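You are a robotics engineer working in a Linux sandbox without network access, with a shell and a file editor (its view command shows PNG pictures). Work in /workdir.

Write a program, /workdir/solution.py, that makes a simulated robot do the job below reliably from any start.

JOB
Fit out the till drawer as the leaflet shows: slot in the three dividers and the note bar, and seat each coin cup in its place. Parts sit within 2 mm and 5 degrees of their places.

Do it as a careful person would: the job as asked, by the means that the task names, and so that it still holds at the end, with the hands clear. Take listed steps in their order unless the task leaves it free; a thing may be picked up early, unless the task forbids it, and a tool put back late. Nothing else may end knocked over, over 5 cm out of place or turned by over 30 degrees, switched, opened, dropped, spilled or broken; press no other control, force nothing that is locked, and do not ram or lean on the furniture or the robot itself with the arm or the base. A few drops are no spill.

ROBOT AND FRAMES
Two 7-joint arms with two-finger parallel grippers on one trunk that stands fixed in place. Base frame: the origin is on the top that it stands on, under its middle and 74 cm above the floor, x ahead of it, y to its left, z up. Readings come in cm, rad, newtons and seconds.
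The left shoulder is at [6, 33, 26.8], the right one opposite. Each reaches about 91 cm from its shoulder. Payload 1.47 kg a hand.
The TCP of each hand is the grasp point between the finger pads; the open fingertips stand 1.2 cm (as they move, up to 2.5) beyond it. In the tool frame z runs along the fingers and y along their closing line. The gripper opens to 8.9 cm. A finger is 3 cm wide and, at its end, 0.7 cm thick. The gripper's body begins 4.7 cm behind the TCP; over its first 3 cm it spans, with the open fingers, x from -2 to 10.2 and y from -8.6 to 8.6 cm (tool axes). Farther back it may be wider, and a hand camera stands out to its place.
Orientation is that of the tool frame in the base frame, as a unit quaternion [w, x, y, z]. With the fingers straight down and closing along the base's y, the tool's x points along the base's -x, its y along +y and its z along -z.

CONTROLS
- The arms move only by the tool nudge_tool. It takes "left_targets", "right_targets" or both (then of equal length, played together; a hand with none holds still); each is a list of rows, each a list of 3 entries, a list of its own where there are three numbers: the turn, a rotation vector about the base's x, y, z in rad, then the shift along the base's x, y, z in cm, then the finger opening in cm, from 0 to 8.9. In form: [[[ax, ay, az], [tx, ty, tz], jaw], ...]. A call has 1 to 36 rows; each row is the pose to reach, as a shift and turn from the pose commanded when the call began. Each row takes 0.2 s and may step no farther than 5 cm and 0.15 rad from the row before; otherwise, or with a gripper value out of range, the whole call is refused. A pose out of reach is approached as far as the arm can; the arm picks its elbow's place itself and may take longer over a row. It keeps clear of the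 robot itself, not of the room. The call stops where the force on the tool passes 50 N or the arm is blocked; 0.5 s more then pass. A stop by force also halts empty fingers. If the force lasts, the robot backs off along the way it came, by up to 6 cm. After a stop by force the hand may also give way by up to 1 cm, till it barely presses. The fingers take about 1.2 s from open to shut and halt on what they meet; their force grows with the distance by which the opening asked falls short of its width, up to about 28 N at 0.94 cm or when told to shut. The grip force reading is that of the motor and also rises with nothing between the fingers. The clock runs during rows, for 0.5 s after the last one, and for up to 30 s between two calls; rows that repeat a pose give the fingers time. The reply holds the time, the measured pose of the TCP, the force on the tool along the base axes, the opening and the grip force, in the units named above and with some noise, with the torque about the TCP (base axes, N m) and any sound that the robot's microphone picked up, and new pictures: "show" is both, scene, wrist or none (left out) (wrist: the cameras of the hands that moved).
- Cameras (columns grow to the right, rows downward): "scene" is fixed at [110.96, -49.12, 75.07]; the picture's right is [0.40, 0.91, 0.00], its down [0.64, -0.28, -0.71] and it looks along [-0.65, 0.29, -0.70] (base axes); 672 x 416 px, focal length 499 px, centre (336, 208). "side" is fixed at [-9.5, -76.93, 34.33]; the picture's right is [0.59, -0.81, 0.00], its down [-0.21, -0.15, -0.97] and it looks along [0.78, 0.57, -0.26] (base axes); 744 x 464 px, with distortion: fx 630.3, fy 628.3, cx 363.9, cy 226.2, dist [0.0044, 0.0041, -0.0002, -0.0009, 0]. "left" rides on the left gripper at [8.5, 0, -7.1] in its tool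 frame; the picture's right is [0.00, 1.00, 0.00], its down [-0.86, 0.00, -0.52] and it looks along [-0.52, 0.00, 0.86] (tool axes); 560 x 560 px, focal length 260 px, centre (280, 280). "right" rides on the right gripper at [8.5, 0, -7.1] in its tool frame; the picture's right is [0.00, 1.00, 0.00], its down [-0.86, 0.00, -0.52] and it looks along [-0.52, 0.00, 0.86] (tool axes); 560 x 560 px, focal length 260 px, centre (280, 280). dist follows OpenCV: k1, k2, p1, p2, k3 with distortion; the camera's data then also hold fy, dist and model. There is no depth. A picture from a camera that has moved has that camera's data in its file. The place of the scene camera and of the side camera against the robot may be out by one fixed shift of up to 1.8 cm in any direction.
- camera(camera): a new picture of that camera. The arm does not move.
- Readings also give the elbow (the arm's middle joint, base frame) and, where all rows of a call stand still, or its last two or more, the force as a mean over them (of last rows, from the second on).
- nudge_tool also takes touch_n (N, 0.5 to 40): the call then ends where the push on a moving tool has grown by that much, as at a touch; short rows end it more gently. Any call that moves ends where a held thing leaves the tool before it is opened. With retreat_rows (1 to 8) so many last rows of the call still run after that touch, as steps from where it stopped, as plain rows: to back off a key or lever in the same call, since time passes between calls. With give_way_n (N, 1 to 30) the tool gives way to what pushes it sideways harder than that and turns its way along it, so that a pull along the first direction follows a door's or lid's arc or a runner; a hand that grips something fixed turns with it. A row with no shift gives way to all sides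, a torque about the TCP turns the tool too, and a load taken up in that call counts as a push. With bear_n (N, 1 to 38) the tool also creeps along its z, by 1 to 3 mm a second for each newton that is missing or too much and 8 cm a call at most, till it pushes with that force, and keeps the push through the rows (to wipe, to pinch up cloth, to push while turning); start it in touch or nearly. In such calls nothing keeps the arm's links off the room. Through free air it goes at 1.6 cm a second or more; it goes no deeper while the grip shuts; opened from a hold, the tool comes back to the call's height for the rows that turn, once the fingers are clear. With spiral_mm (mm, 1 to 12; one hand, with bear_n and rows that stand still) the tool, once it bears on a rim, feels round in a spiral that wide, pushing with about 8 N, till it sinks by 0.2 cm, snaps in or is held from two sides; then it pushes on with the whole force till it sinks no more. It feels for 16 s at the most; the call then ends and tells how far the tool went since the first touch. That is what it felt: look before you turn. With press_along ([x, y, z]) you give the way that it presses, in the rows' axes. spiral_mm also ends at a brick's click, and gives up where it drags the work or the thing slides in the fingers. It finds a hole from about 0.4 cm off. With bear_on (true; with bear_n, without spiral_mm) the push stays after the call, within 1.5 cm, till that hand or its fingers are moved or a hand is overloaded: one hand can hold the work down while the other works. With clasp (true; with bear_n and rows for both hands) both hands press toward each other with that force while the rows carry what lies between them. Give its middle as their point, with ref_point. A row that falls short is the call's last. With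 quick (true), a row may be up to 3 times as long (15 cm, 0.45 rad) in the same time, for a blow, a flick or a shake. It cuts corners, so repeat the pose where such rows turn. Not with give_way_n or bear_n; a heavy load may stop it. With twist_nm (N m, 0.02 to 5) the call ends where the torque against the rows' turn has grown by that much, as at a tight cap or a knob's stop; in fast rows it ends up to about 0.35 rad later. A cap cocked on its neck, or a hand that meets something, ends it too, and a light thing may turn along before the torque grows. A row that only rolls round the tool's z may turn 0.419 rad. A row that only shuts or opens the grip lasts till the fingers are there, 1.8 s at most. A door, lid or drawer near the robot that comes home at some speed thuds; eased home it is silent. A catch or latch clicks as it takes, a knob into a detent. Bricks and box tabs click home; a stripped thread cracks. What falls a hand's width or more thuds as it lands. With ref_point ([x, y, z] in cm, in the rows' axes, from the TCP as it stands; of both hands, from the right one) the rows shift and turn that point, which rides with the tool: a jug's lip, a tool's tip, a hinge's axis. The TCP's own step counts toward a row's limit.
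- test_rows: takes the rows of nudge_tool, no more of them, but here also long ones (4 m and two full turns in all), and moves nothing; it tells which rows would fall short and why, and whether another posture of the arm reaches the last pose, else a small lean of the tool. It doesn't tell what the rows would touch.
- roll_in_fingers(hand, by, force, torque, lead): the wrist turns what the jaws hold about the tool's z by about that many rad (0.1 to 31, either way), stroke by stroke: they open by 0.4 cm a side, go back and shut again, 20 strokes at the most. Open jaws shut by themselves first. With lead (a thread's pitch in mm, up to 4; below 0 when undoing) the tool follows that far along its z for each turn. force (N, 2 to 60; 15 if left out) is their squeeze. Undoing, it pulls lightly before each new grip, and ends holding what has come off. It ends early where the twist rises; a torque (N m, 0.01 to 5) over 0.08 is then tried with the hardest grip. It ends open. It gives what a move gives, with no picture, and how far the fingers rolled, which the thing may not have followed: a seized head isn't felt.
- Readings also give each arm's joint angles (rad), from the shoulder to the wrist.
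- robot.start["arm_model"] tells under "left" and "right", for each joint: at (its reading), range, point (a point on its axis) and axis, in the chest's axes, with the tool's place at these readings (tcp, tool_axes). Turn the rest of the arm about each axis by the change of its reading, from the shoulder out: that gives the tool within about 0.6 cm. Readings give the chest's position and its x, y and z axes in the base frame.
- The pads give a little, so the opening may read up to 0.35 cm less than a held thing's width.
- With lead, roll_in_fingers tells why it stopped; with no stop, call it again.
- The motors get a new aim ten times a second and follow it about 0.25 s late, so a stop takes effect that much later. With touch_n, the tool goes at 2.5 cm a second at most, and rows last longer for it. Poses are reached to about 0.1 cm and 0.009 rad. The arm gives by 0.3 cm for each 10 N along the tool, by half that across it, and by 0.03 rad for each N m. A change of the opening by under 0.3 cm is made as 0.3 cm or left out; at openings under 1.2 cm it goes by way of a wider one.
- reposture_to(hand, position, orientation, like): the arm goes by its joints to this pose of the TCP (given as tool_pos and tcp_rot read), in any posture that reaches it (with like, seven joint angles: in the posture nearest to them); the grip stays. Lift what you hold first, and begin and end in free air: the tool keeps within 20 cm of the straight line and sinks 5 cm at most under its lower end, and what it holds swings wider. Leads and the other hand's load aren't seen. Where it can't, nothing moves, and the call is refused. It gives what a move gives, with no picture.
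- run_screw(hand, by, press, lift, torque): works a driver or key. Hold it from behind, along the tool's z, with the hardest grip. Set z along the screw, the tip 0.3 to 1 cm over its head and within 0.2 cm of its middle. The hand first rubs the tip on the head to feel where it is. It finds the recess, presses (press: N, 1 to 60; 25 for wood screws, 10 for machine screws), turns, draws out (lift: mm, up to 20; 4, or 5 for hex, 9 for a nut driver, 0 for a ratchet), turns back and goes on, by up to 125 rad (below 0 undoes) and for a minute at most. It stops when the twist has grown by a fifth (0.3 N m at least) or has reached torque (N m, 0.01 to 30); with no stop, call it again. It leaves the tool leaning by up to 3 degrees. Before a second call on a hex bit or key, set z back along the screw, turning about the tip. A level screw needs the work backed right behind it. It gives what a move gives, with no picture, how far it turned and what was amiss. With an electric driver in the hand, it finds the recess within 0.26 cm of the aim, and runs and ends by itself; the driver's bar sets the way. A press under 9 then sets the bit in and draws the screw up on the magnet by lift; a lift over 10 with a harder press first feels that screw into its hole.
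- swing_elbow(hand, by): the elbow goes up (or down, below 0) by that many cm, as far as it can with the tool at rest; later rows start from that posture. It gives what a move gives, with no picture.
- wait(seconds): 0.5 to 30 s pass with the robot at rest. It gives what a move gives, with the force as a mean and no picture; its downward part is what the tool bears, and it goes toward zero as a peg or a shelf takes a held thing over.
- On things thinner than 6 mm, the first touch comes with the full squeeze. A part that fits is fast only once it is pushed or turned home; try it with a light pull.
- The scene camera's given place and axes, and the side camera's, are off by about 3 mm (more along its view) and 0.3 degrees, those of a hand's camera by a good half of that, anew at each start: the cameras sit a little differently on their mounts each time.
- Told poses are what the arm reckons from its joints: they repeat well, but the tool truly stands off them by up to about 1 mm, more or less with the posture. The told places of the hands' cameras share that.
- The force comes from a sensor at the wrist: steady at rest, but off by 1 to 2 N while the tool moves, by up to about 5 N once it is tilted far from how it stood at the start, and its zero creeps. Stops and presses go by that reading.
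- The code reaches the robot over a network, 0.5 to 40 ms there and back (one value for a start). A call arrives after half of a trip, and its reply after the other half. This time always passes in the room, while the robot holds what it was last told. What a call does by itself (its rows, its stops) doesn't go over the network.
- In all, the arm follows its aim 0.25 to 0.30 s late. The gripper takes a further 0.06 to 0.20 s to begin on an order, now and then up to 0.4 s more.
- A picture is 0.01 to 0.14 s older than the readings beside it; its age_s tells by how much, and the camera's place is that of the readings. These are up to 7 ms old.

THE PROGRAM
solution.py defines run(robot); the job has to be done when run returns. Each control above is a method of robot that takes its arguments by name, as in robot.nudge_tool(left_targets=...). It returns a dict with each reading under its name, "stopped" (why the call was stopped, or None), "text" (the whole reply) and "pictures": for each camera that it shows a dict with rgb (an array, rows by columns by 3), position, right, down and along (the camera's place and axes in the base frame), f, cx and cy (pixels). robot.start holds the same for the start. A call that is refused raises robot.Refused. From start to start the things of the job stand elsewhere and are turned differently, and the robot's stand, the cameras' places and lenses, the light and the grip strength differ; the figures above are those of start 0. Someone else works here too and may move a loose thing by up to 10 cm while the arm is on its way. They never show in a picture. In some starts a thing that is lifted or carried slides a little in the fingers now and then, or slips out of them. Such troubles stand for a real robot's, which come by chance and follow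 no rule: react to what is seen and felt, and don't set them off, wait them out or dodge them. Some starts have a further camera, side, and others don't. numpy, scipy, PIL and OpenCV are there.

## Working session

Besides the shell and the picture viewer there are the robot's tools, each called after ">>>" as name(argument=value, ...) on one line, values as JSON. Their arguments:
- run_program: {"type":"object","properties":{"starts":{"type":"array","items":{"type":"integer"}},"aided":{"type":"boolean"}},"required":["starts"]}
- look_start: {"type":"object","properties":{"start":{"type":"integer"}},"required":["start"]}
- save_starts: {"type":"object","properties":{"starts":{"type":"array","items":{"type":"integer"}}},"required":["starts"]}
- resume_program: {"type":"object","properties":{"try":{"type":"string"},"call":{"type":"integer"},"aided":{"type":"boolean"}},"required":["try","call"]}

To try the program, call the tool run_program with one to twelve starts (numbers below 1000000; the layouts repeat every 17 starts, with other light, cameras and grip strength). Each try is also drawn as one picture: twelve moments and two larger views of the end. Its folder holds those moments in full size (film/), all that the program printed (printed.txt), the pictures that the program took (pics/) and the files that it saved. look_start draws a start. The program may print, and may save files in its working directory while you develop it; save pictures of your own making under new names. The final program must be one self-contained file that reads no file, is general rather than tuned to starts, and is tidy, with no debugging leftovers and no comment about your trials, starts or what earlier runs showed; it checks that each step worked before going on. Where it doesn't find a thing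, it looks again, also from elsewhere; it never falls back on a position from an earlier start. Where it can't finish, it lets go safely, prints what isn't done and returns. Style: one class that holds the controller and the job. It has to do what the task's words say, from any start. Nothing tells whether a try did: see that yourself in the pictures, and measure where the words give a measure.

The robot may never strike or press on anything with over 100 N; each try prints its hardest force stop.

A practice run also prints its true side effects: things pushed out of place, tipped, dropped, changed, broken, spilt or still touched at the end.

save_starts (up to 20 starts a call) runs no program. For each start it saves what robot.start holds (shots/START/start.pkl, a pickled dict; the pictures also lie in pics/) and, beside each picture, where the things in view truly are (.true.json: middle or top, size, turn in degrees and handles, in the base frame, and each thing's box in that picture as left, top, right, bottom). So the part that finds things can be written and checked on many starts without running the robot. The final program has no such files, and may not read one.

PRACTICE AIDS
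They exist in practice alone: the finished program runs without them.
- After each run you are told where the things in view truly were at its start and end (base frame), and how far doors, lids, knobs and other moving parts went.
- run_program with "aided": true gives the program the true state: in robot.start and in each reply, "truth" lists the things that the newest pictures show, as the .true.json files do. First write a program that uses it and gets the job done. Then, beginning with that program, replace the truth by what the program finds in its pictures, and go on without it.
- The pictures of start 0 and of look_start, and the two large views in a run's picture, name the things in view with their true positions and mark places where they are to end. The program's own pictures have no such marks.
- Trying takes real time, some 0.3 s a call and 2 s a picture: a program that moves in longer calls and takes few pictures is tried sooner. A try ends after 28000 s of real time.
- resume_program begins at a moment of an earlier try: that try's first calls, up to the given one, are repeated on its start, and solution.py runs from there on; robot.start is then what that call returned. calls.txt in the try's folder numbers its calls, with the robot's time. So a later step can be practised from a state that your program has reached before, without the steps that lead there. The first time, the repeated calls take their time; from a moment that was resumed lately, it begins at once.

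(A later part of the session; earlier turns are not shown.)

>>> resume_program(try="036_start5", call=387)

```text
start 5: the program ran to its end; ended at 775 s after 79 calls; force stops 0; side effects: none; picture: runs/038_start5/film.png
truly, at the start (base frame, cm): till drawer middle [55.8, -15.8, 2.8], turned 1.0 degrees; walnut coin divider middle [27.4, -20.3, 2.9], turned 87.0 degrees; birch note divider middle [23.1, -20.1, 2.9], turned 87.0 degrees; birch note divider middle [31.7, -20.6, 2.9], turned -93.0 degrees; walnut note bar middle [36.1, -20.8, 3.5], turned 87.0 degrees; red coin cup middle [75.5, -11.0, 3.6], turned -102.0 degrees; yellow coin cup middle [77.2, -34.4, 3.6], turned 98.0 degrees; blue coin cup middle [75.1, -23.0, 3.6], turned 83.0 degrees; till drawer leaflet middle [49.3, 14.5, 13.3], turned -2.0 degrees; divider parts board middle [29.6, -20.5, 1.3], turned -3.0 degrees
truly, at the end (base frame, cm): till drawer middle [55.9, -15.8, 2.8], turned 1.0 degrees; walnut coin divider middle [56.0, -20.0, 2.9], turned 1.0 degrees; birch note divider middle [52.0, -14.9, 2.9], turned 91.0 degrees; birch note divider middle [59.8, -14.7, 2.9], turned 91.0 degrees; walnut note bar middle [55.8, -10.8, 5.2], turned 1.0 degrees; red coin cup middle [48.3, -23.3, 3.0], turned -179.0 degrees; yellow coin cup middle [56.1, -23.1, 3.0], turned -178.0 degrees; blue coin cup middle [63.9, -22.9, 3.0], turned -179.0 degrees; coin cup board middle [76.7, -23.5, 0.6], turned 0.0 degrees; divider parts board middle [29.5, -20.5, 1.3], turned -3.0 degrees; till drawer leaflet middle [49.3, 14.5, 13.3], turned -2.0 degrees
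```

```bash
cd /workdir; sed -n '1,/search_cup/p' runs/037_start11/dev.txt | grep -v 'travel\|park\|repost\|line_up' | cut -c1-135 | head -110
```

```text
STEP 149
[213] search_slat: note bar (40, -9) 0.89 [ 39.94 -20.6    1.16] [ 10.4   0.7 -89.2] d1
[213] plan: note bar None
[213] plan: note bar None
[213] finger_behind: [ 0.1 -7.   0. ] [38.4 -6.5  3.1]
[229] feel_to: short 0.09 F [0.2, -0.1, 0.2] T [0.02, 0.07, 0.01] w 0.0 
[234] feel_to: short 0.08 F [0.3, -0.2, 0.2] T [0.03, 0.08, 0.01] w 0.0 
[237] slide: note bar F [0.4, -0.2, 0.0]
STEP 163
STEP 167
[252] find_rack: [ 28.65 -21.76   1.27] [0.  0.1 2.5] [1, 1, 1, 0, 0, 0, 0]
STEP 171
[265] search_slat: note bar (40, -31) 0.93 [ 39.95 -27.44   0.69] [ -0.7  -0.7 -88.7] d2
[265] plan: note bar None
[265] plan: note bar tool [ 9.  -0.   2.7] z [ 0.  0. -1.] w 1.2/2.8
[273] confirm: note bar [ 40.   -27.37   0.68] [ -0.7  -0.7 -88.9] 0.94 d3
[278] feel_to: short 0.06 F [-0.3, 0.1, 0.5] T [-0.01, -0.03, 0.01] w 2.8 
[278] confirm: note bar [ 40.   -27.33   0.68] [ -0.6  -0.7 -88.8] 0.88 d4
[280] set_jaw: right 0.0 -> 1.2 F [-0.4, 0.2, 0.4] [-0.4, -0.1, -0.1]
STEP 185
[291] confirm: note bar [ 38.1  -16.97  21.01] [  0.2  34.  -71.4] 0.90 d5
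[296] feel_to: short 0.06 F [-0.6, 0.1, -0.5] T [-0.02, -0.07, -0.04] w 1.2 
[296] confirm: note bar [ 38.11 -17.03  21.02] [  0.2  34.5 -71.4] 0.91 d6
[297] set_jaw: left 0.0 -> 1.2 F [-0.4, 0.1, -0.4] [-0.8, -0.2, -0.3]
[298] set_jaw: right 2.4 -> 2.39 F [-0.6, 0.0, -0.1] [-0.7, 0.0, -0.1]
STEP 197
[302] plan: note bar tool [-0.1  0.   2.2] z [ 0.1  0.  -1. ] w 1.2/3.0
[311] confirm: note bar [ 38.1  -17.09  21.11] [  0.2  33.7 -71.3] 0.87 d7
[316] feel_to: short 0.05 F [-0.5, 0.0, -0.1] T [0.0, -0.05, -0.02] w 3.0 
[316] confirm: note bar [ 38.07 -16.94  21.07] [  0.2  34.3 -71.3] 0.88 d8
[317] set_jaw: right 0.0 -> 1.2 F [-0.9, 0.1, -0.2] [-0.3, 0.1, 0.3]
[318] set_jaw: left 2.4 -> 2.39 F [-0.4, 0.1, -0.2] [-0.8, -0.2, 0.1]
STEP 211
[326] choose: [ 52.9 -12.3   4.3]
[333] bring_left: True [41.23  1.64 25.32] apart 17.3
[333] measure_held: d9 off [ 3.46  0.19 52.91] [ 2.8 16.7 -4.7] ag 0.92 0.85 0.84 0.93 grip [ 0.06 -0.02  2.2 ]
[335] feel_to: short 0.05 F [-0.2, 0.1, 0.2] T [-0.01, 0.0, 0.0] w 1.2 
[335] measure_held: d10 off [-3.54  0.37 16.29] [-3.1 -3.  -1.3] ag 0.90 0.89 0.56 0.92 grip [-0.32 -0.04  2.2 ]
[337] feel_to: short 0.06 F [0.0, 0.2, 0.3] T [-0.02, 0.02, 0.0] w 1.2 
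[337] measure_held: d11 off [-1.63 -0.04 17.15] [-3.8 -4.1 -1.8] ag 0.91 0.90 0.51 0.91 grip [-0.44 -0.02  2.2 ]
[338] feel_to: short 0.04 F [-0.1, -0.1, 0.5] T [0.01, 0.02, 0.0] w 1.2 
[340] feel_to: short 0.24 F [-0.1, -0.8, 2.9] T [-0.01, -0.32, -0.09] w 1.2 
[340] measure_held: d12 off [2.79 0.41 5.37] [ -3.2 -18.2  -5.2] ag 0.75 0.83 0.75 0.95 grip [-0.3  -0.05  2.29]
[341] feel_to: short 0.81 F [-0.6, -0.2, 1.5] T [-0.01, -0.15, -0.03] w 1.2 stopped in row 3 (righ
[341] measure_held: d13 off [0.16 0.6  2.95] [  5.7 -66.   -0.9] ag 0.89 0.90 0.83 0.96 grip [-0.55 -0.03  2.16]
[343] measure_held: d14 off [-2.08 -0.24 22.96] [ -0.8 -67.1   0.2] ag 0.91 0.84 0.77 0.91 grip [-0.69 -0.04  2.13]
[343] measure_held: d15 off [-2.03 -0.16 22.9 ] [ -1.2 -67.4   1. ] ag 0.90 0.81 0.76 0.92 grip [-0.69 -0.04  2.13]
[346] feel_to: short 0.14 F [0.0, -0.1, 0.5] T [0.01, 0.02, 0.01] w 1.2 
[346] measure_held: d16 off [-2.9   0.17 15.7 ] [ 0.6 20.8  1.7] ag 0.92 0.91 0.65 0.92 grip [-0.74 -0.02  2.19]
[348] feel_to: short 0.10 F [0.0, 0.2, 0.4] T [-0.02, 0.03, 0.0] w 1.2 
[348] measure_held: d17 off [-2.33 -0.46 17.03] [-9.9  4.2  2. ] ag 0.91 0.90 0.69 0.89 grip [-0.77 -0.03  2.14]
[349] feel_to: short 0.07 F [-0.1, 0.1, 0.5] T [-0.01, 0.0, 0.0] w 1.2 
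[351] feel_to: short 0.24 F [-0.3, -0.4, 3.4] T [-0.02, -0.34, -0.03] w 1.2 
[351] measure_held: d18 off [2.75 0.97 6.02] [  0.6 -26.2  -4. ] ag 0.80 0.86 0.73 0.94 grip [-0.51 -0.05  2.14]
[352] measure_held: d19 off [ 8.28 -0.19 21.3 ] [  4.2 -37.6   2.2] ag 0.92 0.92 0.82 0.89 grip [ 0.21 -0.04  2.18]
[352] measure_held: d20 off [ 8.    0.05 20.88] [  9.9 -30.2   1.6] ag 0.89 0.91 0.78 0.91 grip [ 0.19 -0.06  2.22]
[356] feel_to: short 0.12 F [0.0, 0.2, 0.6] T [-0.02, 0.02, 0.0] w 1.2 
[356] measure_held: d21 off [-2.77 -0.73 15.42] [-11.6   4.8   0.4] ag 0.91 0.87 0.85 0.92 grip [ 0.18 -0.04  2.3 ]
[357] feel_to: short 0.09 F [-0.1, 0.0, 0.5] T [0.0, 0.0, 0.0] w 1.2 
[359] feel_to: short 0.11 F [-0.4, 0.1, 3.2] T [-0.05, 0.34, 0.02] w 1.2 
[359] measure_held: d22 off [-1.91 -1.25  3.29] [ 7.6 68.2  7.5] ag 0.53 0.84 0.81 0.91 grip [ 0.21 -0.02  2.49]
[361] measure_held: d23 off [-2.89 -0.22 23.02] [ 1.5 65.7  2.7] ag 0.74 0.85 0.78 0.90 grip [ 0.17 -0.03  2.44]
[361] measure_held: d24 off [-2.99 -0.18 22.99] [ 0.8 66.3  2.8] ag 0.73 0.87 0.78 0.89 grip [ 0.17 -0.02  2.43]
[364] feel_to: short 0.10 F [-0.1, 0.1, 0.5] T [-0.01, 0.02, 0.0] w 1.2 
[364] measure_held: d25 off [-1.78  0.02 17.29] [ 5.4 -1.   1.4] ag 0.73 0.86 0.84 0.91 grip [ 0.12 -0.04  2.47]
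[365] feel_to: short 0.05 F [-0.1, 0.0, 0.5] T [0.0, 0.01, 0.0] w 1.2 
[367] feel_to: short 0.15 F [-1.0, -0.1, 4.4] T [-0.01, 0.35, 0.01] w 1.2 
[367] measure_held: d26 off [ 0.02 -0.4   6.78] [ 4.8  3.5 -2.9] ag 0.51 0.85 0.47 0.93 grip [ 0.23 -0.01  2.35]
[368] feel_to: short 0.67 F [-0.3, 0.2, 1.1] T [-0.01, -0.04, 0.03] w 1.2 stopped in row 4 (righ
[368] measure_held: d27 off [-0.05  0.16  3.01] [11.4 76.4 -9.3] ag 0.91 0.86 0.78 0.93 grip [ 0.12 -0.07  2.18]
[370] measure_held: d28 off [-0.23  0.63 24.07] [ 2.  85.3 -8.8] ag 0.93 0.90 0.83 0.90 grip [ 0.15 -0.04  2.16]
[370] !! insert: the note bar would not go in | None w 1.2 [ 52.56 -12.29   8.76] [-0.089, 0.325, 0.531, 2.138, -0.319, 0.667, 0.648] d
STEP 279
STEP 281
[378] choose: [ 52.9 -12.3   4.3]
[384] bring_left: True [41.31  1.63 25.31] apart 16.5
[384] measure_held: d30 off [ 0.19 -0.49 50.93] [-7.1  3.9 -0.6] ag 0.89 0.92 0.82 0.93 grip [0.1  0.01 2.29]
[387] feel_to: short 0.06 F [-0.2, 0.0, 0.2] T [0.0, 0.01, 0.0] w 1.2 
[387] measure_held: d31 off [ 0.51  0.38 16.79] [14.6  4.2 -0.9] ag 0.91 0.89 0.73 0.92 grip [ 0.11 -0.07  2.3 ]
[388] feel_to: short 0.05 F [-0.1, 0.0, 0.1] T [0.01, 0.01, 0.0] w 1.2 
[388] measure_held: d32 off [ 0.42 -0.08 16.77] [-12.8   1.8  -0.5] ag 0.91 0.89 0.81 0.92 grip [ 0.1  -0.05  2.3 ]
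[389] feel_to: short 0.07 F [-0.2, -0.1, 0.2] T [0.0, 0.01, 0.0] w 1.2 
[391] feel_to: short 0.03 F [0.5, 0.1, 0.4] T [0.01, 0.02, 0.02] w 1.2 
[391] measure_held: d33 off [-1.74 -0.54  4.59] [-1.2  8.8  1.3] ag 0.89 0.86 0.74 0.93 grip [-0.1  -0.01  2.24]
[393] feel_to: short 0.43 F [-0.5, -0.5, 1.6] T [0.01, -0.06, 0.03] w 1.2 stopped in row 4 (righ
[393] measure_held: d34 off [-1.82 -0.2  -0.29] [12.4  1.1  2.9] ag 0.89 0.87 0.78 0.94 grip [-0.18 -0.04  2.26]
[394] set_jaw: right 2.4 -> 2.39 F [-0.2, -0.1, 0.5] [-0.5, -0.1, 0.3]
[397] seat_error: note bar 0.19 0.75 n1
STEP 305
[404] search_cup: red cup (77, -22) 0.93 [ 82.82 -10.83   3.21] [13.6  3.3 76.1]
```

```bash
cd /workdir; ls; cat build.sh; wc -l src/*.py solution.py
```

```text
base.py
build.sh
data
dc.py
dd.py
dev_drop.py
drawers.pkl
ed.py
lg.sh
ls_truth.py
mont.py
pics
rs.sh
runs
shots
solution.py
src
src_ctx4a
src_ctx5a
src_ctx6a
src_ctx7a
start0
sv.py
t1.py
t10.py
t11.py
t12.py
t13.py
t14.py
t15.py
t16.py
t17.py
t18.py
t19.py
t2.py
t20.py
t21.py
t3.py
t4.py
t5.py
t6.py
t7.py
t8.py
t9.py
tl.py
v
v1.py
v2.py
var1.py
var2.py
var3.py
var4.py
var5.py
var6.py
#!/bin/sh
# build.sh [final]
cd /workdir
if [ "$1" = final ]; then cat src/[a-y]_*.py > solution.py; else cat src/[a-z]_*.py > solution.py; fi
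python -c "import ast;ast.parse(open('solution.py').read())" && wc -l solution.py
   481 src/a_geometry.py
   214 src/b_vision.py
   213 src/c_search.py
   197 src/d_motion.py
   259 src/e_look.py
   434 src/f_job.py
   117 src/z_dev.py
  1917 solution.py
  3832 total
```

```bash
cd /workdir; cat src/f_job.py
```

```text
    # ---- planning

    def free_places(self, part):
        """The part's places in the drawer, but for those that another part has taken or lies across."""
        shaft = np.array([(part.shape.corners[0], part.shape.high + 15 * UP)])
        others = [other for other in self.parts if other.known and other is not part]
        points = [middle_of(other) for other in others if other.seat is not None and other.shape is part.shape]
        points += [dot for other in others if other.seat is None for dot in transform(other.pose, other.shape.dots)]
        poses = [self.drawer.pose @ place for place in part.places]
        return [pose for pose in poses if not within(np.reshape(points, (-1, 3)), pose, shaft, -0.1).any()]

    def resting_places(self, part):
        """Sets of poses in which to leave a cup on the empty rack: upright, nearly so, or on its side."""
        if not self.rack.known:
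            self.find_rack()
        spots = transform(self.rack.pose, [(-1, y, RACK_TOP) for y in (-7, 0, 7)])
        cups = [middle_of(other) for other in self.known(part) if other.shape is CUP]
        spot = min(spots, key=lambda spot: sum(np.linalg.norm(spot - middle) < 10 for middle in cups) +
                   1 / np.linalg.norm(spot - self.shoulder["right"]))
        sets = [[grounded(CUP, make_pose(spot, yaw * UP) @ make_pose(turn=tilt * direction(side)), spot[2])
                 for yaw, side in product(np.arange(8) * np.pi / 4, np.arange(4 if tilt else 1) * np.pi / 2)]
                for tilt in (0, 0.3, np.pi / 2)]
        outward = direction(heading(spot - self.shoulder["right"]))
        return [*sets[:2], [pose for pose in sets[2] if pose[:3, 2] @ outward > 0.3]]

    def tried(self, pose):
        """How often about this pose of the hand, or of a dragged part, has been tried in vain."""
        return sum(np.abs(offset(pose, other) / np.repeat([1, 0.2], 3)).max() < 1 for other in self.attempts)

    def strain(self, tool):
        """How unwelcome a pose of the right hand is, near the table; infinite where it is out of the question."""
        if lean_of(tool) > 0.9:
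            return np.inf
        worst = max(self.awkwardness(pose) for pose in (tool, backed(tool, 5)))
        return 2 * lean_of(tool) + 3 * worst ** 2 + self.overhang(tool) + self.tried(tool) if worst < 1 else np.inf

    def takes(self, part, grasps, others):
        """The grasps, with their costs, by which the hand gets at the part among the others; the easiest first."""
        takes = [(grasp.cost + self.strain(part.pose @ grasp.tool), grasp) for grasp in grasps]
        for cost, grasp in sorted(takes, key=lambda take: take[0]):
            stages = ((0, grasp.opening), (0, grasp.width + 0.5), (1.5, grasp.opening), (3, grasp.opening))
            if np.isfinite(cost) and all(
                    hand_clears(backed(part.pose @ grasp.tool, back), jaw, [*others, part], floor_under(part))
                    for back, jaw in stages):
                yield cost, grasp

    def puts(self, part, takes, goals, margin):
        """The grasps and goals with which the hand can set the part down and let go; the easiest first."""
        puts = [(cost + self.strain(goal @ grasp.tool), grasp, goal) for cost, grasp in takes for goal in goals]
        for cost, grasp, goal in sorted(puts, key=lambda put: put[0]):
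            if np.isfinite(cost) and all(
                    hand_clears(moved(goal @ grasp.tool, rise * UP), grasp.width + 1.2, self.known(part), margin=margin)
                    for rise in (0, 1.5, 3)):
                yield grasp, goal

    def plan(self, part, grasps, goals):
        """The easiest grasp by which the hand can take the part and bring it to one of the goals, if there is any."""
        takes = islice(self.takes(part, grasps, self.known(part)), 120)
        for grasp, goal in islice(self.puts(part, takes, goals, 0.12), 15):
            take, load = part.pose @ grasp.tool, transform(inverse(grasp.tool), part.shape.corners)
            fetch = self.route(self.aim["right"], backed(take, 7), self.load())
            if self.reachable(*fetch, take, *self.route(take, goal @ grasp.tool, load)):
                return grasp
        return None

    def open_goals(self, goals, margin=-0.05):
        """Those of the goals that suit the way in which the right hand now holds its part; the easiest first."""
        hold = self.held["right"]
        grasp = SimpleNamespace(tool=inverse(hold.grip), width=hold.width)
        return (goal for _, goal in self.puts(hold.part, [(0, grasp)], goals, margin))

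    def choose(self, goals):
        """The easiest of the goals to which the right hand can bring its part, if there is any."""
        for goal in islice(self.open_goals(goals), 10):
            if self.reachable(*self.route(self.aim["right"], goal @ inverse(self.held["right"].grip), self.load())):
                return goal
        return None

    def roomy_shifts(self, part):
        """Ways to slide a part: first those after which it can be taken, and of them lengthwise and untried ones.

        The drawer or the rack under it may go along where the way is blocked, and must not stray far.
        """
        others, along = self.known(part), lengthwise(part)
        grasps = cup_grasps() if part.shape is CUP else slat_grasps(part.shape, [0])[::2]
        options = []
        for x, y in (*product((-5, 5, -7, 7, -2.5, 2.5), [0]), *product([0], (-1.5, 1.5, -3.5, 3.5))):
            shift = x * along + y * np.cross(UP, along)
            way = [moved(part.pose, share * shift + 0.2 * UP) for share in (0.25, 0.5, 0.75, 1)]
            blocked = max(buried(part.shape, pose, others) for pose in way)
            if self.stray(part, shift) < (3 if blocked > 0.02 else 9) and in_work_area(way[-1][:3, 3], 5):
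                options.append((0.1 * abs(abs(x) - 5) + abs(y) + 30 * blocked + 3 * self.tried(way[-1]), shift))
        options.sort(key=lambda option: option[0])
        trial = copy(part)
        for _, shift in options:
            trial.pose = moved(part.pose, shift)
            if any(self.takes(trial, grasps, others)):
                yield shift
        yield from (shift for _, shift in options)

    def stray(self, part, shift):
        """How far the drawer or the rack, whichever is nearer to the part, would be from its origin after the shift."""
        carrier = min((self.drawer, self.rack), key=lambda thing: np.linalg.norm(middle_of(thing) - middle_of(part)))
        return np.linalg.norm(carrier.pose[:3, 3] + shift - carrier.origin)

    def sweeps(self, part, tool, shift):
        """Whether the closed hand can go from this pose by the shift, touching nothing but the part."""
        return self.strain(tool) + self.strain(moved(tool, shift)) < 4 and all(
            hand_clears(moved(tool, share * shift), 0, self.known(part)) for share in np.linspace(0, 1, 6))

    def finger_behind(self, part, shift):
        """The best pose in which the closed fingertips stand a little behind the part and can push it, if any.

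        The hand may lean sideways, to get down beside a wall.
        """
        ahead, dots = unit(shift), transform(part.pose, part.shape.dots)
        rear = middle_of(part) * (1, 1, 0) + (((dots - middle_of(part)) @ ahead).min() - PUSH_GAP) * ahead
        heights = np.arange(max(dots[:, 2].min(), 0) + 0.2, dots[:, 2].max() - 0.25, 0.15)
        options = product(heights, (0, -0.5, 0.5, -1, 1, -1.7, 1.7), (0, -0.35, 0.35), (1, 3, 0, 2))
        for z, aside, lean, quarter in sorted(options, key=lambda option: np.abs(option[:3]).sum() - option[3] % 2 / 2):
            tip = rear + z * UP + aside * np.cross(UP, ahead) - (0.75 if quarter % 2 else FINGER_HALF) * ahead
            upright = hand_pose(tip + fingertip_reach(0) * UP, heading(ahead) + quarter * np.pi / 2)
            tool = turned(upright, tip, lean * ahead)
            meets = not hand_clears(moved(tool, (PUSH_GAP + 0.6) * ahead + 0.2 * UP), 0, [part], margin=0)
            if meets and hand_clears(tool, 0, [part]) and self.sweeps(part, tool, shift + PUSH_GAP * ahead):
                return tool
        return None

    def finger_rest(self, part, shift):
        """A pose in which the closed fingertips touch the part from above and can go along with it, if any."""
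        middle, along = middle_of(part), lengthwise(part)
        across = np.cross(UP, along)
        length, width = min(part.shape.high[0], 8), np.abs(across @ part.pose[:3, :3]) @ part.shape.half
        for x, y, quarter in product((0, -0.25, 0.25, -0.5, 0.5), (0, -0.4, 0.4, -0.8, 0.8), (0, 2, 1, 3)):
            spot, yaw = middle + x * length * along + y * width * across, heading(along) + quarter * np.pi / 2
            tools = (hand_pose(spot + rise * UP, yaw) for rise in np.arange(8, 1, -0.15))
            tool = next((tool for tool in tools if not hand_clears(tool, 0, [part], margin=0)), None)
            if tool is not None and self.sweeps(part, tool, shift):
                return tool
        return None

    # ---- taking and letting go

    def grip(self, part, grasp, hand="right"):
        """Bring the open fingers round the part, look at it on the way and between them, and close them."""
        self.lookout_views = {}
        self.confirm(part)
        self.move(backed(part.pose @ grasp.tool, 6), hand=hand)
        try:
            if self.feel_to(part.pose @ grasp.tool, 6, hand=hand) > 1.1:
                raise RuntimeError(f"the fingers met something on the way to the {part.name}")
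            self.confirm(part)
            self.set_jaw(0, hand)
            if abs(self.width(hand) - grasp.width) > 0.12 + 0.05 * grasp.width:
                raise RuntimeError(f"the fingers missed the {part.name}")
        except RuntimeError:
            part.misses += 1
            self.attempts.append(part.pose @ grasp.tool)
            self.set_jaw(grasp.opening, hand)
            self.move(backed(self.aim[hand], 6), hand=hand, step=1)
            raise
        part.misses = 0
        grip = gripped(inverse(self.tool(hand)) @ part.pose, grasp)
        self.held[hand] = SimpleNamespace(part=part, grasp=grasp, width=self.width(hand), grip=grip, first_grip=grip)

    def take(self, part, grasp):
        """Fetch the part with the right hand, and lift it gently."""
        self.jaw["right"] = grasp.opening
        self.travel(backed(part.pose @ grasp.tool, 7))
        self.grip(part, grasp)
        self.move(moved(self.aim["right"], 2 * UP), step=0.5)

    def let_go(self, hand="right"):
        """Open the fingers and draw them away: upward, or backward from a part that the other hand holds."""
        self.set_jaw(min(self.held.pop(hand).width + 1.2, JAW_OPEN), hand)
        self.move(backed(self.aim[hand], 8) if self.held else moved(self.aim[hand], 4 * UP), hand=hand, step=1)
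        self.lookout_views = {}

    def set_down(self, part, goal):
        """Lower the held part onto what lies under the goal and let go of it."""
        self.travel(moved(goal, 5 * UP) @ inverse(self.held["right"].grip))
        self.refit_held([self.look(slack=1e-3)])
        self.feel_to(moved(goal, -0.4 * UP) @ inverse(self.held["right"].grip), 6)
        self.attempts.append(self.tool())
        self.let_go()
        part.known = False

    def push(self, tool, shift):
        """Lower the closed fingertips to the pose behind a part, and push that along by the shift."""
        self.travel(backed(tool, 5))
        if self.feel_to(tool, 5) < 0.3:
            self.feel_to(moved(tool, shift + PUSH_GAP * unit(shift)), 5)
            self.move(moved(self.aim["right"], -0.4 * unit(shift)))

    def drag(self, tool, shift):
        """Press the closed fingertips on a part at the pose, and draw that along by the shift."""
        self.travel(backed(tool, 5))
        self.feel_to(backed(tool, -1), 5)
        self.follow(self.path(self.aim["right"], moved(self.aim["right"], shift), "right", 0.4), bear_n=5)

    def slide(self, part):
        """Slide a part that lies too close to other things to where there is room."""
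        part.misses = 0
        ways = [(self.finger_behind, self.push)]
        if self.stray(part, 0) < 2:
            ways.append((self.finger_rest, self.drag))
        for shift in self.roomy_shifts(part):
            for finger_pose, action in ways:
                tool = finger_pose(part, shift)
                if tool is not None:
                    self.attempts.append(moved(part.pose, shift))
                    self.jaw["right"] = 0
                    action(tool, shift)
                    self.move(backed(self.aim["right"], 5), step=1)
                    return self.forget()
        raise RuntimeError(f"the hand can't get at the {part.name}")

    # ---- changing the grip on a slat

    def upright_roll(self, tool, grip):
        """The left wrist's roll from this pose that best brings the held slat's top up, after how well it does."""
        angles = np.arange(-2.6, 2.6, 0.05) - self.wrist_roll(tool, "left")
        return max(((tool @ make_pose(turn=angle * UP) @ grip)[2, 2] - 0.01 * abs(angle), angle) for angle in angles)

    def hand_to_left(self):
        """Hold out the slat, and let the left hand take it by one end."""
        hold = self.held["right"]
        part, tool = hold.part, inverse(hold.grip)
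        options = []
        for end, roll in product((1, -1), np.arange(16) * np.pi / 8):
            pose = offered(part.shape, end, roll)
            for grasp in end_grasps(part.shape, end):
                left = pose @ grasp.tool
                crowding = max(0, 11 - np.linalg.norm((grasp.tool - tool)[:3, 3]))
                cost = self.strain(pose @ tool) + 3 * self.awkwardness(left, "left") ** 2 + crowding
                options.append((cost - 5 * self.upright_roll(left, inverse(grasp.tool))[0], pose, grasp))
        for _, pose, grasp in sorted(options, key=lambda option: option[0])[:8]:
            if self.reachable(moved(self.aim["right"], 8 * UP), pose @ tool):
                self.travel(pose @ tool)
                if self.reachable(backed(pose @ grasp.tool, 9), backed(pose @ grasp.tool, -0.5), hand="left"):
                    self.jaw["left"] = grasp.opening
                    self.move(backed(pose @ grasp.tool, 9), hand="left")
                    self.grip(part, grasp, "left")
                    self.let_go()
                    return
        raise RuntimeError(f"the hands can't meet to turn the {part.name}")

    def take_from_left(self):
        """Let the left hand turn its slat upright, and take that from above."""
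        hold, start = self.held["left"], self.aim["left"]
        angle = self.upright_roll(start, hold.grip)[1]
        self.move(*(start @ make_pose(turn=share * angle * UP) for share in (0.25, 0.5, 0.75, 1)), hand="left")
        grasp = self.plan(hold.part, seating_grasps(hold.part.shape), self.free_places(hold.part))
        if grasp is None:
            raise RuntimeError(f"the right hand can't get at the {hold.part.name} in the left one")
        self.jaw["right"] = grasp.opening
        self.move(backed(hold.part.pose @ grasp.tool, 7))
        self.grip(hold.part, grasp)
        self.let_go("left")
        self.park_left()

    # ---- seating

    def line_up(self, part, place, helped):
        """Bring the held part just above its place, as closely as the pictures tell."""
        above = make_pose((RIM_Z + 0.4 - place[2, 3]) * UP) @ place
        for _ in range(4):
            self.measure_held(part, helped)
            if not list(self.open_goals([self.drawer.pose @ place], -0.18)):
                raise RuntimeError(f"the {part.name} has slid too far in the fingers")
            goal = self.drawer.pose @ above @ inverse(self.held["right"].grip)
            shift, turn = difference(goal, self.aim["right"])
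            self.feel_to(goal, 6, step=0.5)
            if np.linalg.norm(shift) < 0.15 and np.linalg.norm(turn) < 0.012:
                return

    def lower(self, part, place, helped):
        """Lower the lined-up part by feel. Tells whether it got home."""
        depth = offset(part.pose, self.drawer.pose @ place)[2]
        for force, most in ((6, 1.3), (6, 6), (10, 6), (14, 6)):
            self.feel_to(moved(self.aim["right"], -min(depth + 0.4, most) * UP), force)
            self.measure_held(part, helped)
            before, error = depth, offset(part.pose, self.drawer.pose @ place)
            depth = error[2]
            if depth < 0.15:
                return True
            if depth > before - 0.15 or abs(error[4]) * part.shape.high[0] > 0.3:
                break
        return False

    def insert(self, part, goal):
        """Seat the held part at the goal, let go of it, and see that it stays there.

        Where one end catches on the wall and stays high, the next attempt aims a little away from that end.
        """
        place = target = inverse(self.drawer.pose) @ goal
        self.travel(moved(goal, (FITTED_TOP + 3.4 - place[2, 3]) * UP) @ inverse(self.held["right"].grip))
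        helped = part.shape is not CUP and self.bring_left()
        for _ in range(4):
            self.line_up(part, target, helped)
            if self.lower(part, place, helped):
                break
            tilt = offset(part.pose, self.drawer.pose @ place)[4] * part.shape.high[0]
            target = target @ make_pose((0.1 * np.sign(tilt) * (abs(tilt) > 0.25), 0, 0))
            self.move(moved(self.aim["right"], (RIM_Z + 1 - part.pose[2, 3]) * UP), step=0.5)
            self.measure_held(part, helped, doubt=True)
        else:
            raise RuntimeError(f"the {part.name} would not go in")
        part.seat = place
        self.let_go()
        self.set_drawer(self.drawer.pose)
        if helped:
            self.park_left()
        views = [self.look(slack=1e-3)]
        self.track_drawer(views)
        if self.seat_error(views, part) > 0.25:
            self.check_seats([part])

    # ---- the job

    def pick(self, due):
        """Take one of the parts that are due: so that it can be seated, or else in any way; or else make room."""
        due = [part for part in due if self.free_places(part)] or due
        hopeful = [part for part in due if part.misses < 3]
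        for part in hopeful:
            grasp = self.plan(part, seating_grasps(part.shape), self.free_places(part))
            if grasp:
                return self.take(part, grasp)
        for part in hopeful:
            if part.shape is CUP:
                grasps = cup_grasps() + seating_grasps(CUP)
                plans = (self.plan(part, grasps, goals) for goals in self.resting_places(part))
            else:
                plans = [self.plan(part, slat_grasps(part.shape), [moved(part.pose, 6 * UP)])]
            for grasp in filter(None, plans):
                return self.take(part, grasp)
        return self.slide(due[0])

    def deliver(self):
        """Seat the part in the right hand, or else see to a better grip on it."""
        hold = self.held["right"]
        goal = self.choose(self.free_places(hold.part)) if abs(inverse(hold.grip)[0, 3]) < 5.5 else None
        if goal is not None:
            return self.insert(hold.part, goal)
        if hold.part.shape is not CUP:
            return self.hand_to_left()
        for goal in map(self.choose, self.resting_places(hold.part)):
            if goal is not None:
                return self.set_down(hold.part, goal)
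        raise RuntimeError(f"the {hold.part.name} can't be set down from this grip")

    def next_step(self):
        """Do the next thing that the state of the work asks for. Tells whether the job is finished."""
        loose = [part for part in self.parts if part.seat is None]
        if "left" in self.held:
            self.take_from_left()
        elif not self.calibrated:
            self.make_room()
            self.calibrate()
        elif not self.drawer.known:
            self.find_drawer()
        elif self.held:
            self.deliver()
        elif not loose:
            self.check_seats(self.parts)
            return True
        elif not self.rack.known and loose[0].shape is not CUP:
            self.find_rack()
        else:
            due = [part for part in loose if part.shape is loose[0].shape]
            self.survey(due)
            if all(part.seat is None for part in due):
                self.untwist()
                self.pick([part for part in due if part.known])
        return False

    def make_room(self):
        """Bring both hands up and the left one out of the way."""
        self.rise(15)
        if not self.held:
            self.jaw["right"] = 0
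        self.rise(35, "left")
        self.park_left()
        self.untwist()

    def forget(self):
        """Forget where the things were that may have moved."""
        self.lookout_views = {}
        for thing in (self.drawer, self.rack, *self.parts):
            thing.known = thing.seat is not None or any(thing is hold.part for hold in self.held.values())

    def recover(self):
        """After a trouble: leave a part to the hand that took it last, and make ready to look around."""
        if len(self.held) == 2:
            self.let_go(next(iter(self.held)))
        if "left" not in self.held:
            self.forget()
            self.make_room()

    def give_up(self):
        """Lower what the hands hold till it touches, let go of it, and tell what is left to do."""
        for hand in ("left", "right"):
            try:
                if hand in self.held:
                    part = self.held[hand].part
                    drop = grounded(part.shape, part.pose)[:3, 3] - part.pose[:3, 3]
                    self.feel_to(moved(self.aim[hand], drop), 6, hand=hand)
                    self.let_go(hand)
                self.rise(20, hand)
            except (RuntimeError, self.robot.Refused) as trouble:
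                print(trouble)
        print("Not done:", ", ".join(part.name for part in self.parts if part.seat is None) or "the last check")

    def run(self):
        """Take one step after another till the job is done. After any trouble, look around and go on from there."""
        troubles, troubled = Counter(), False
        for _ in range(MOST_STEPS):
            try:
                if troubled:
                    self.recover()
                troubled = False
                if self.next_step():
                    return
            except Exception as trouble:
                print(trouble)
                troubles[str(trouble)] += 1
                troubled = True
                if troubles[str(trouble)] == MOST_REPEATS:
                    break
        self.give_up()


def run(robot):
    TillFitter(robot).run()
```

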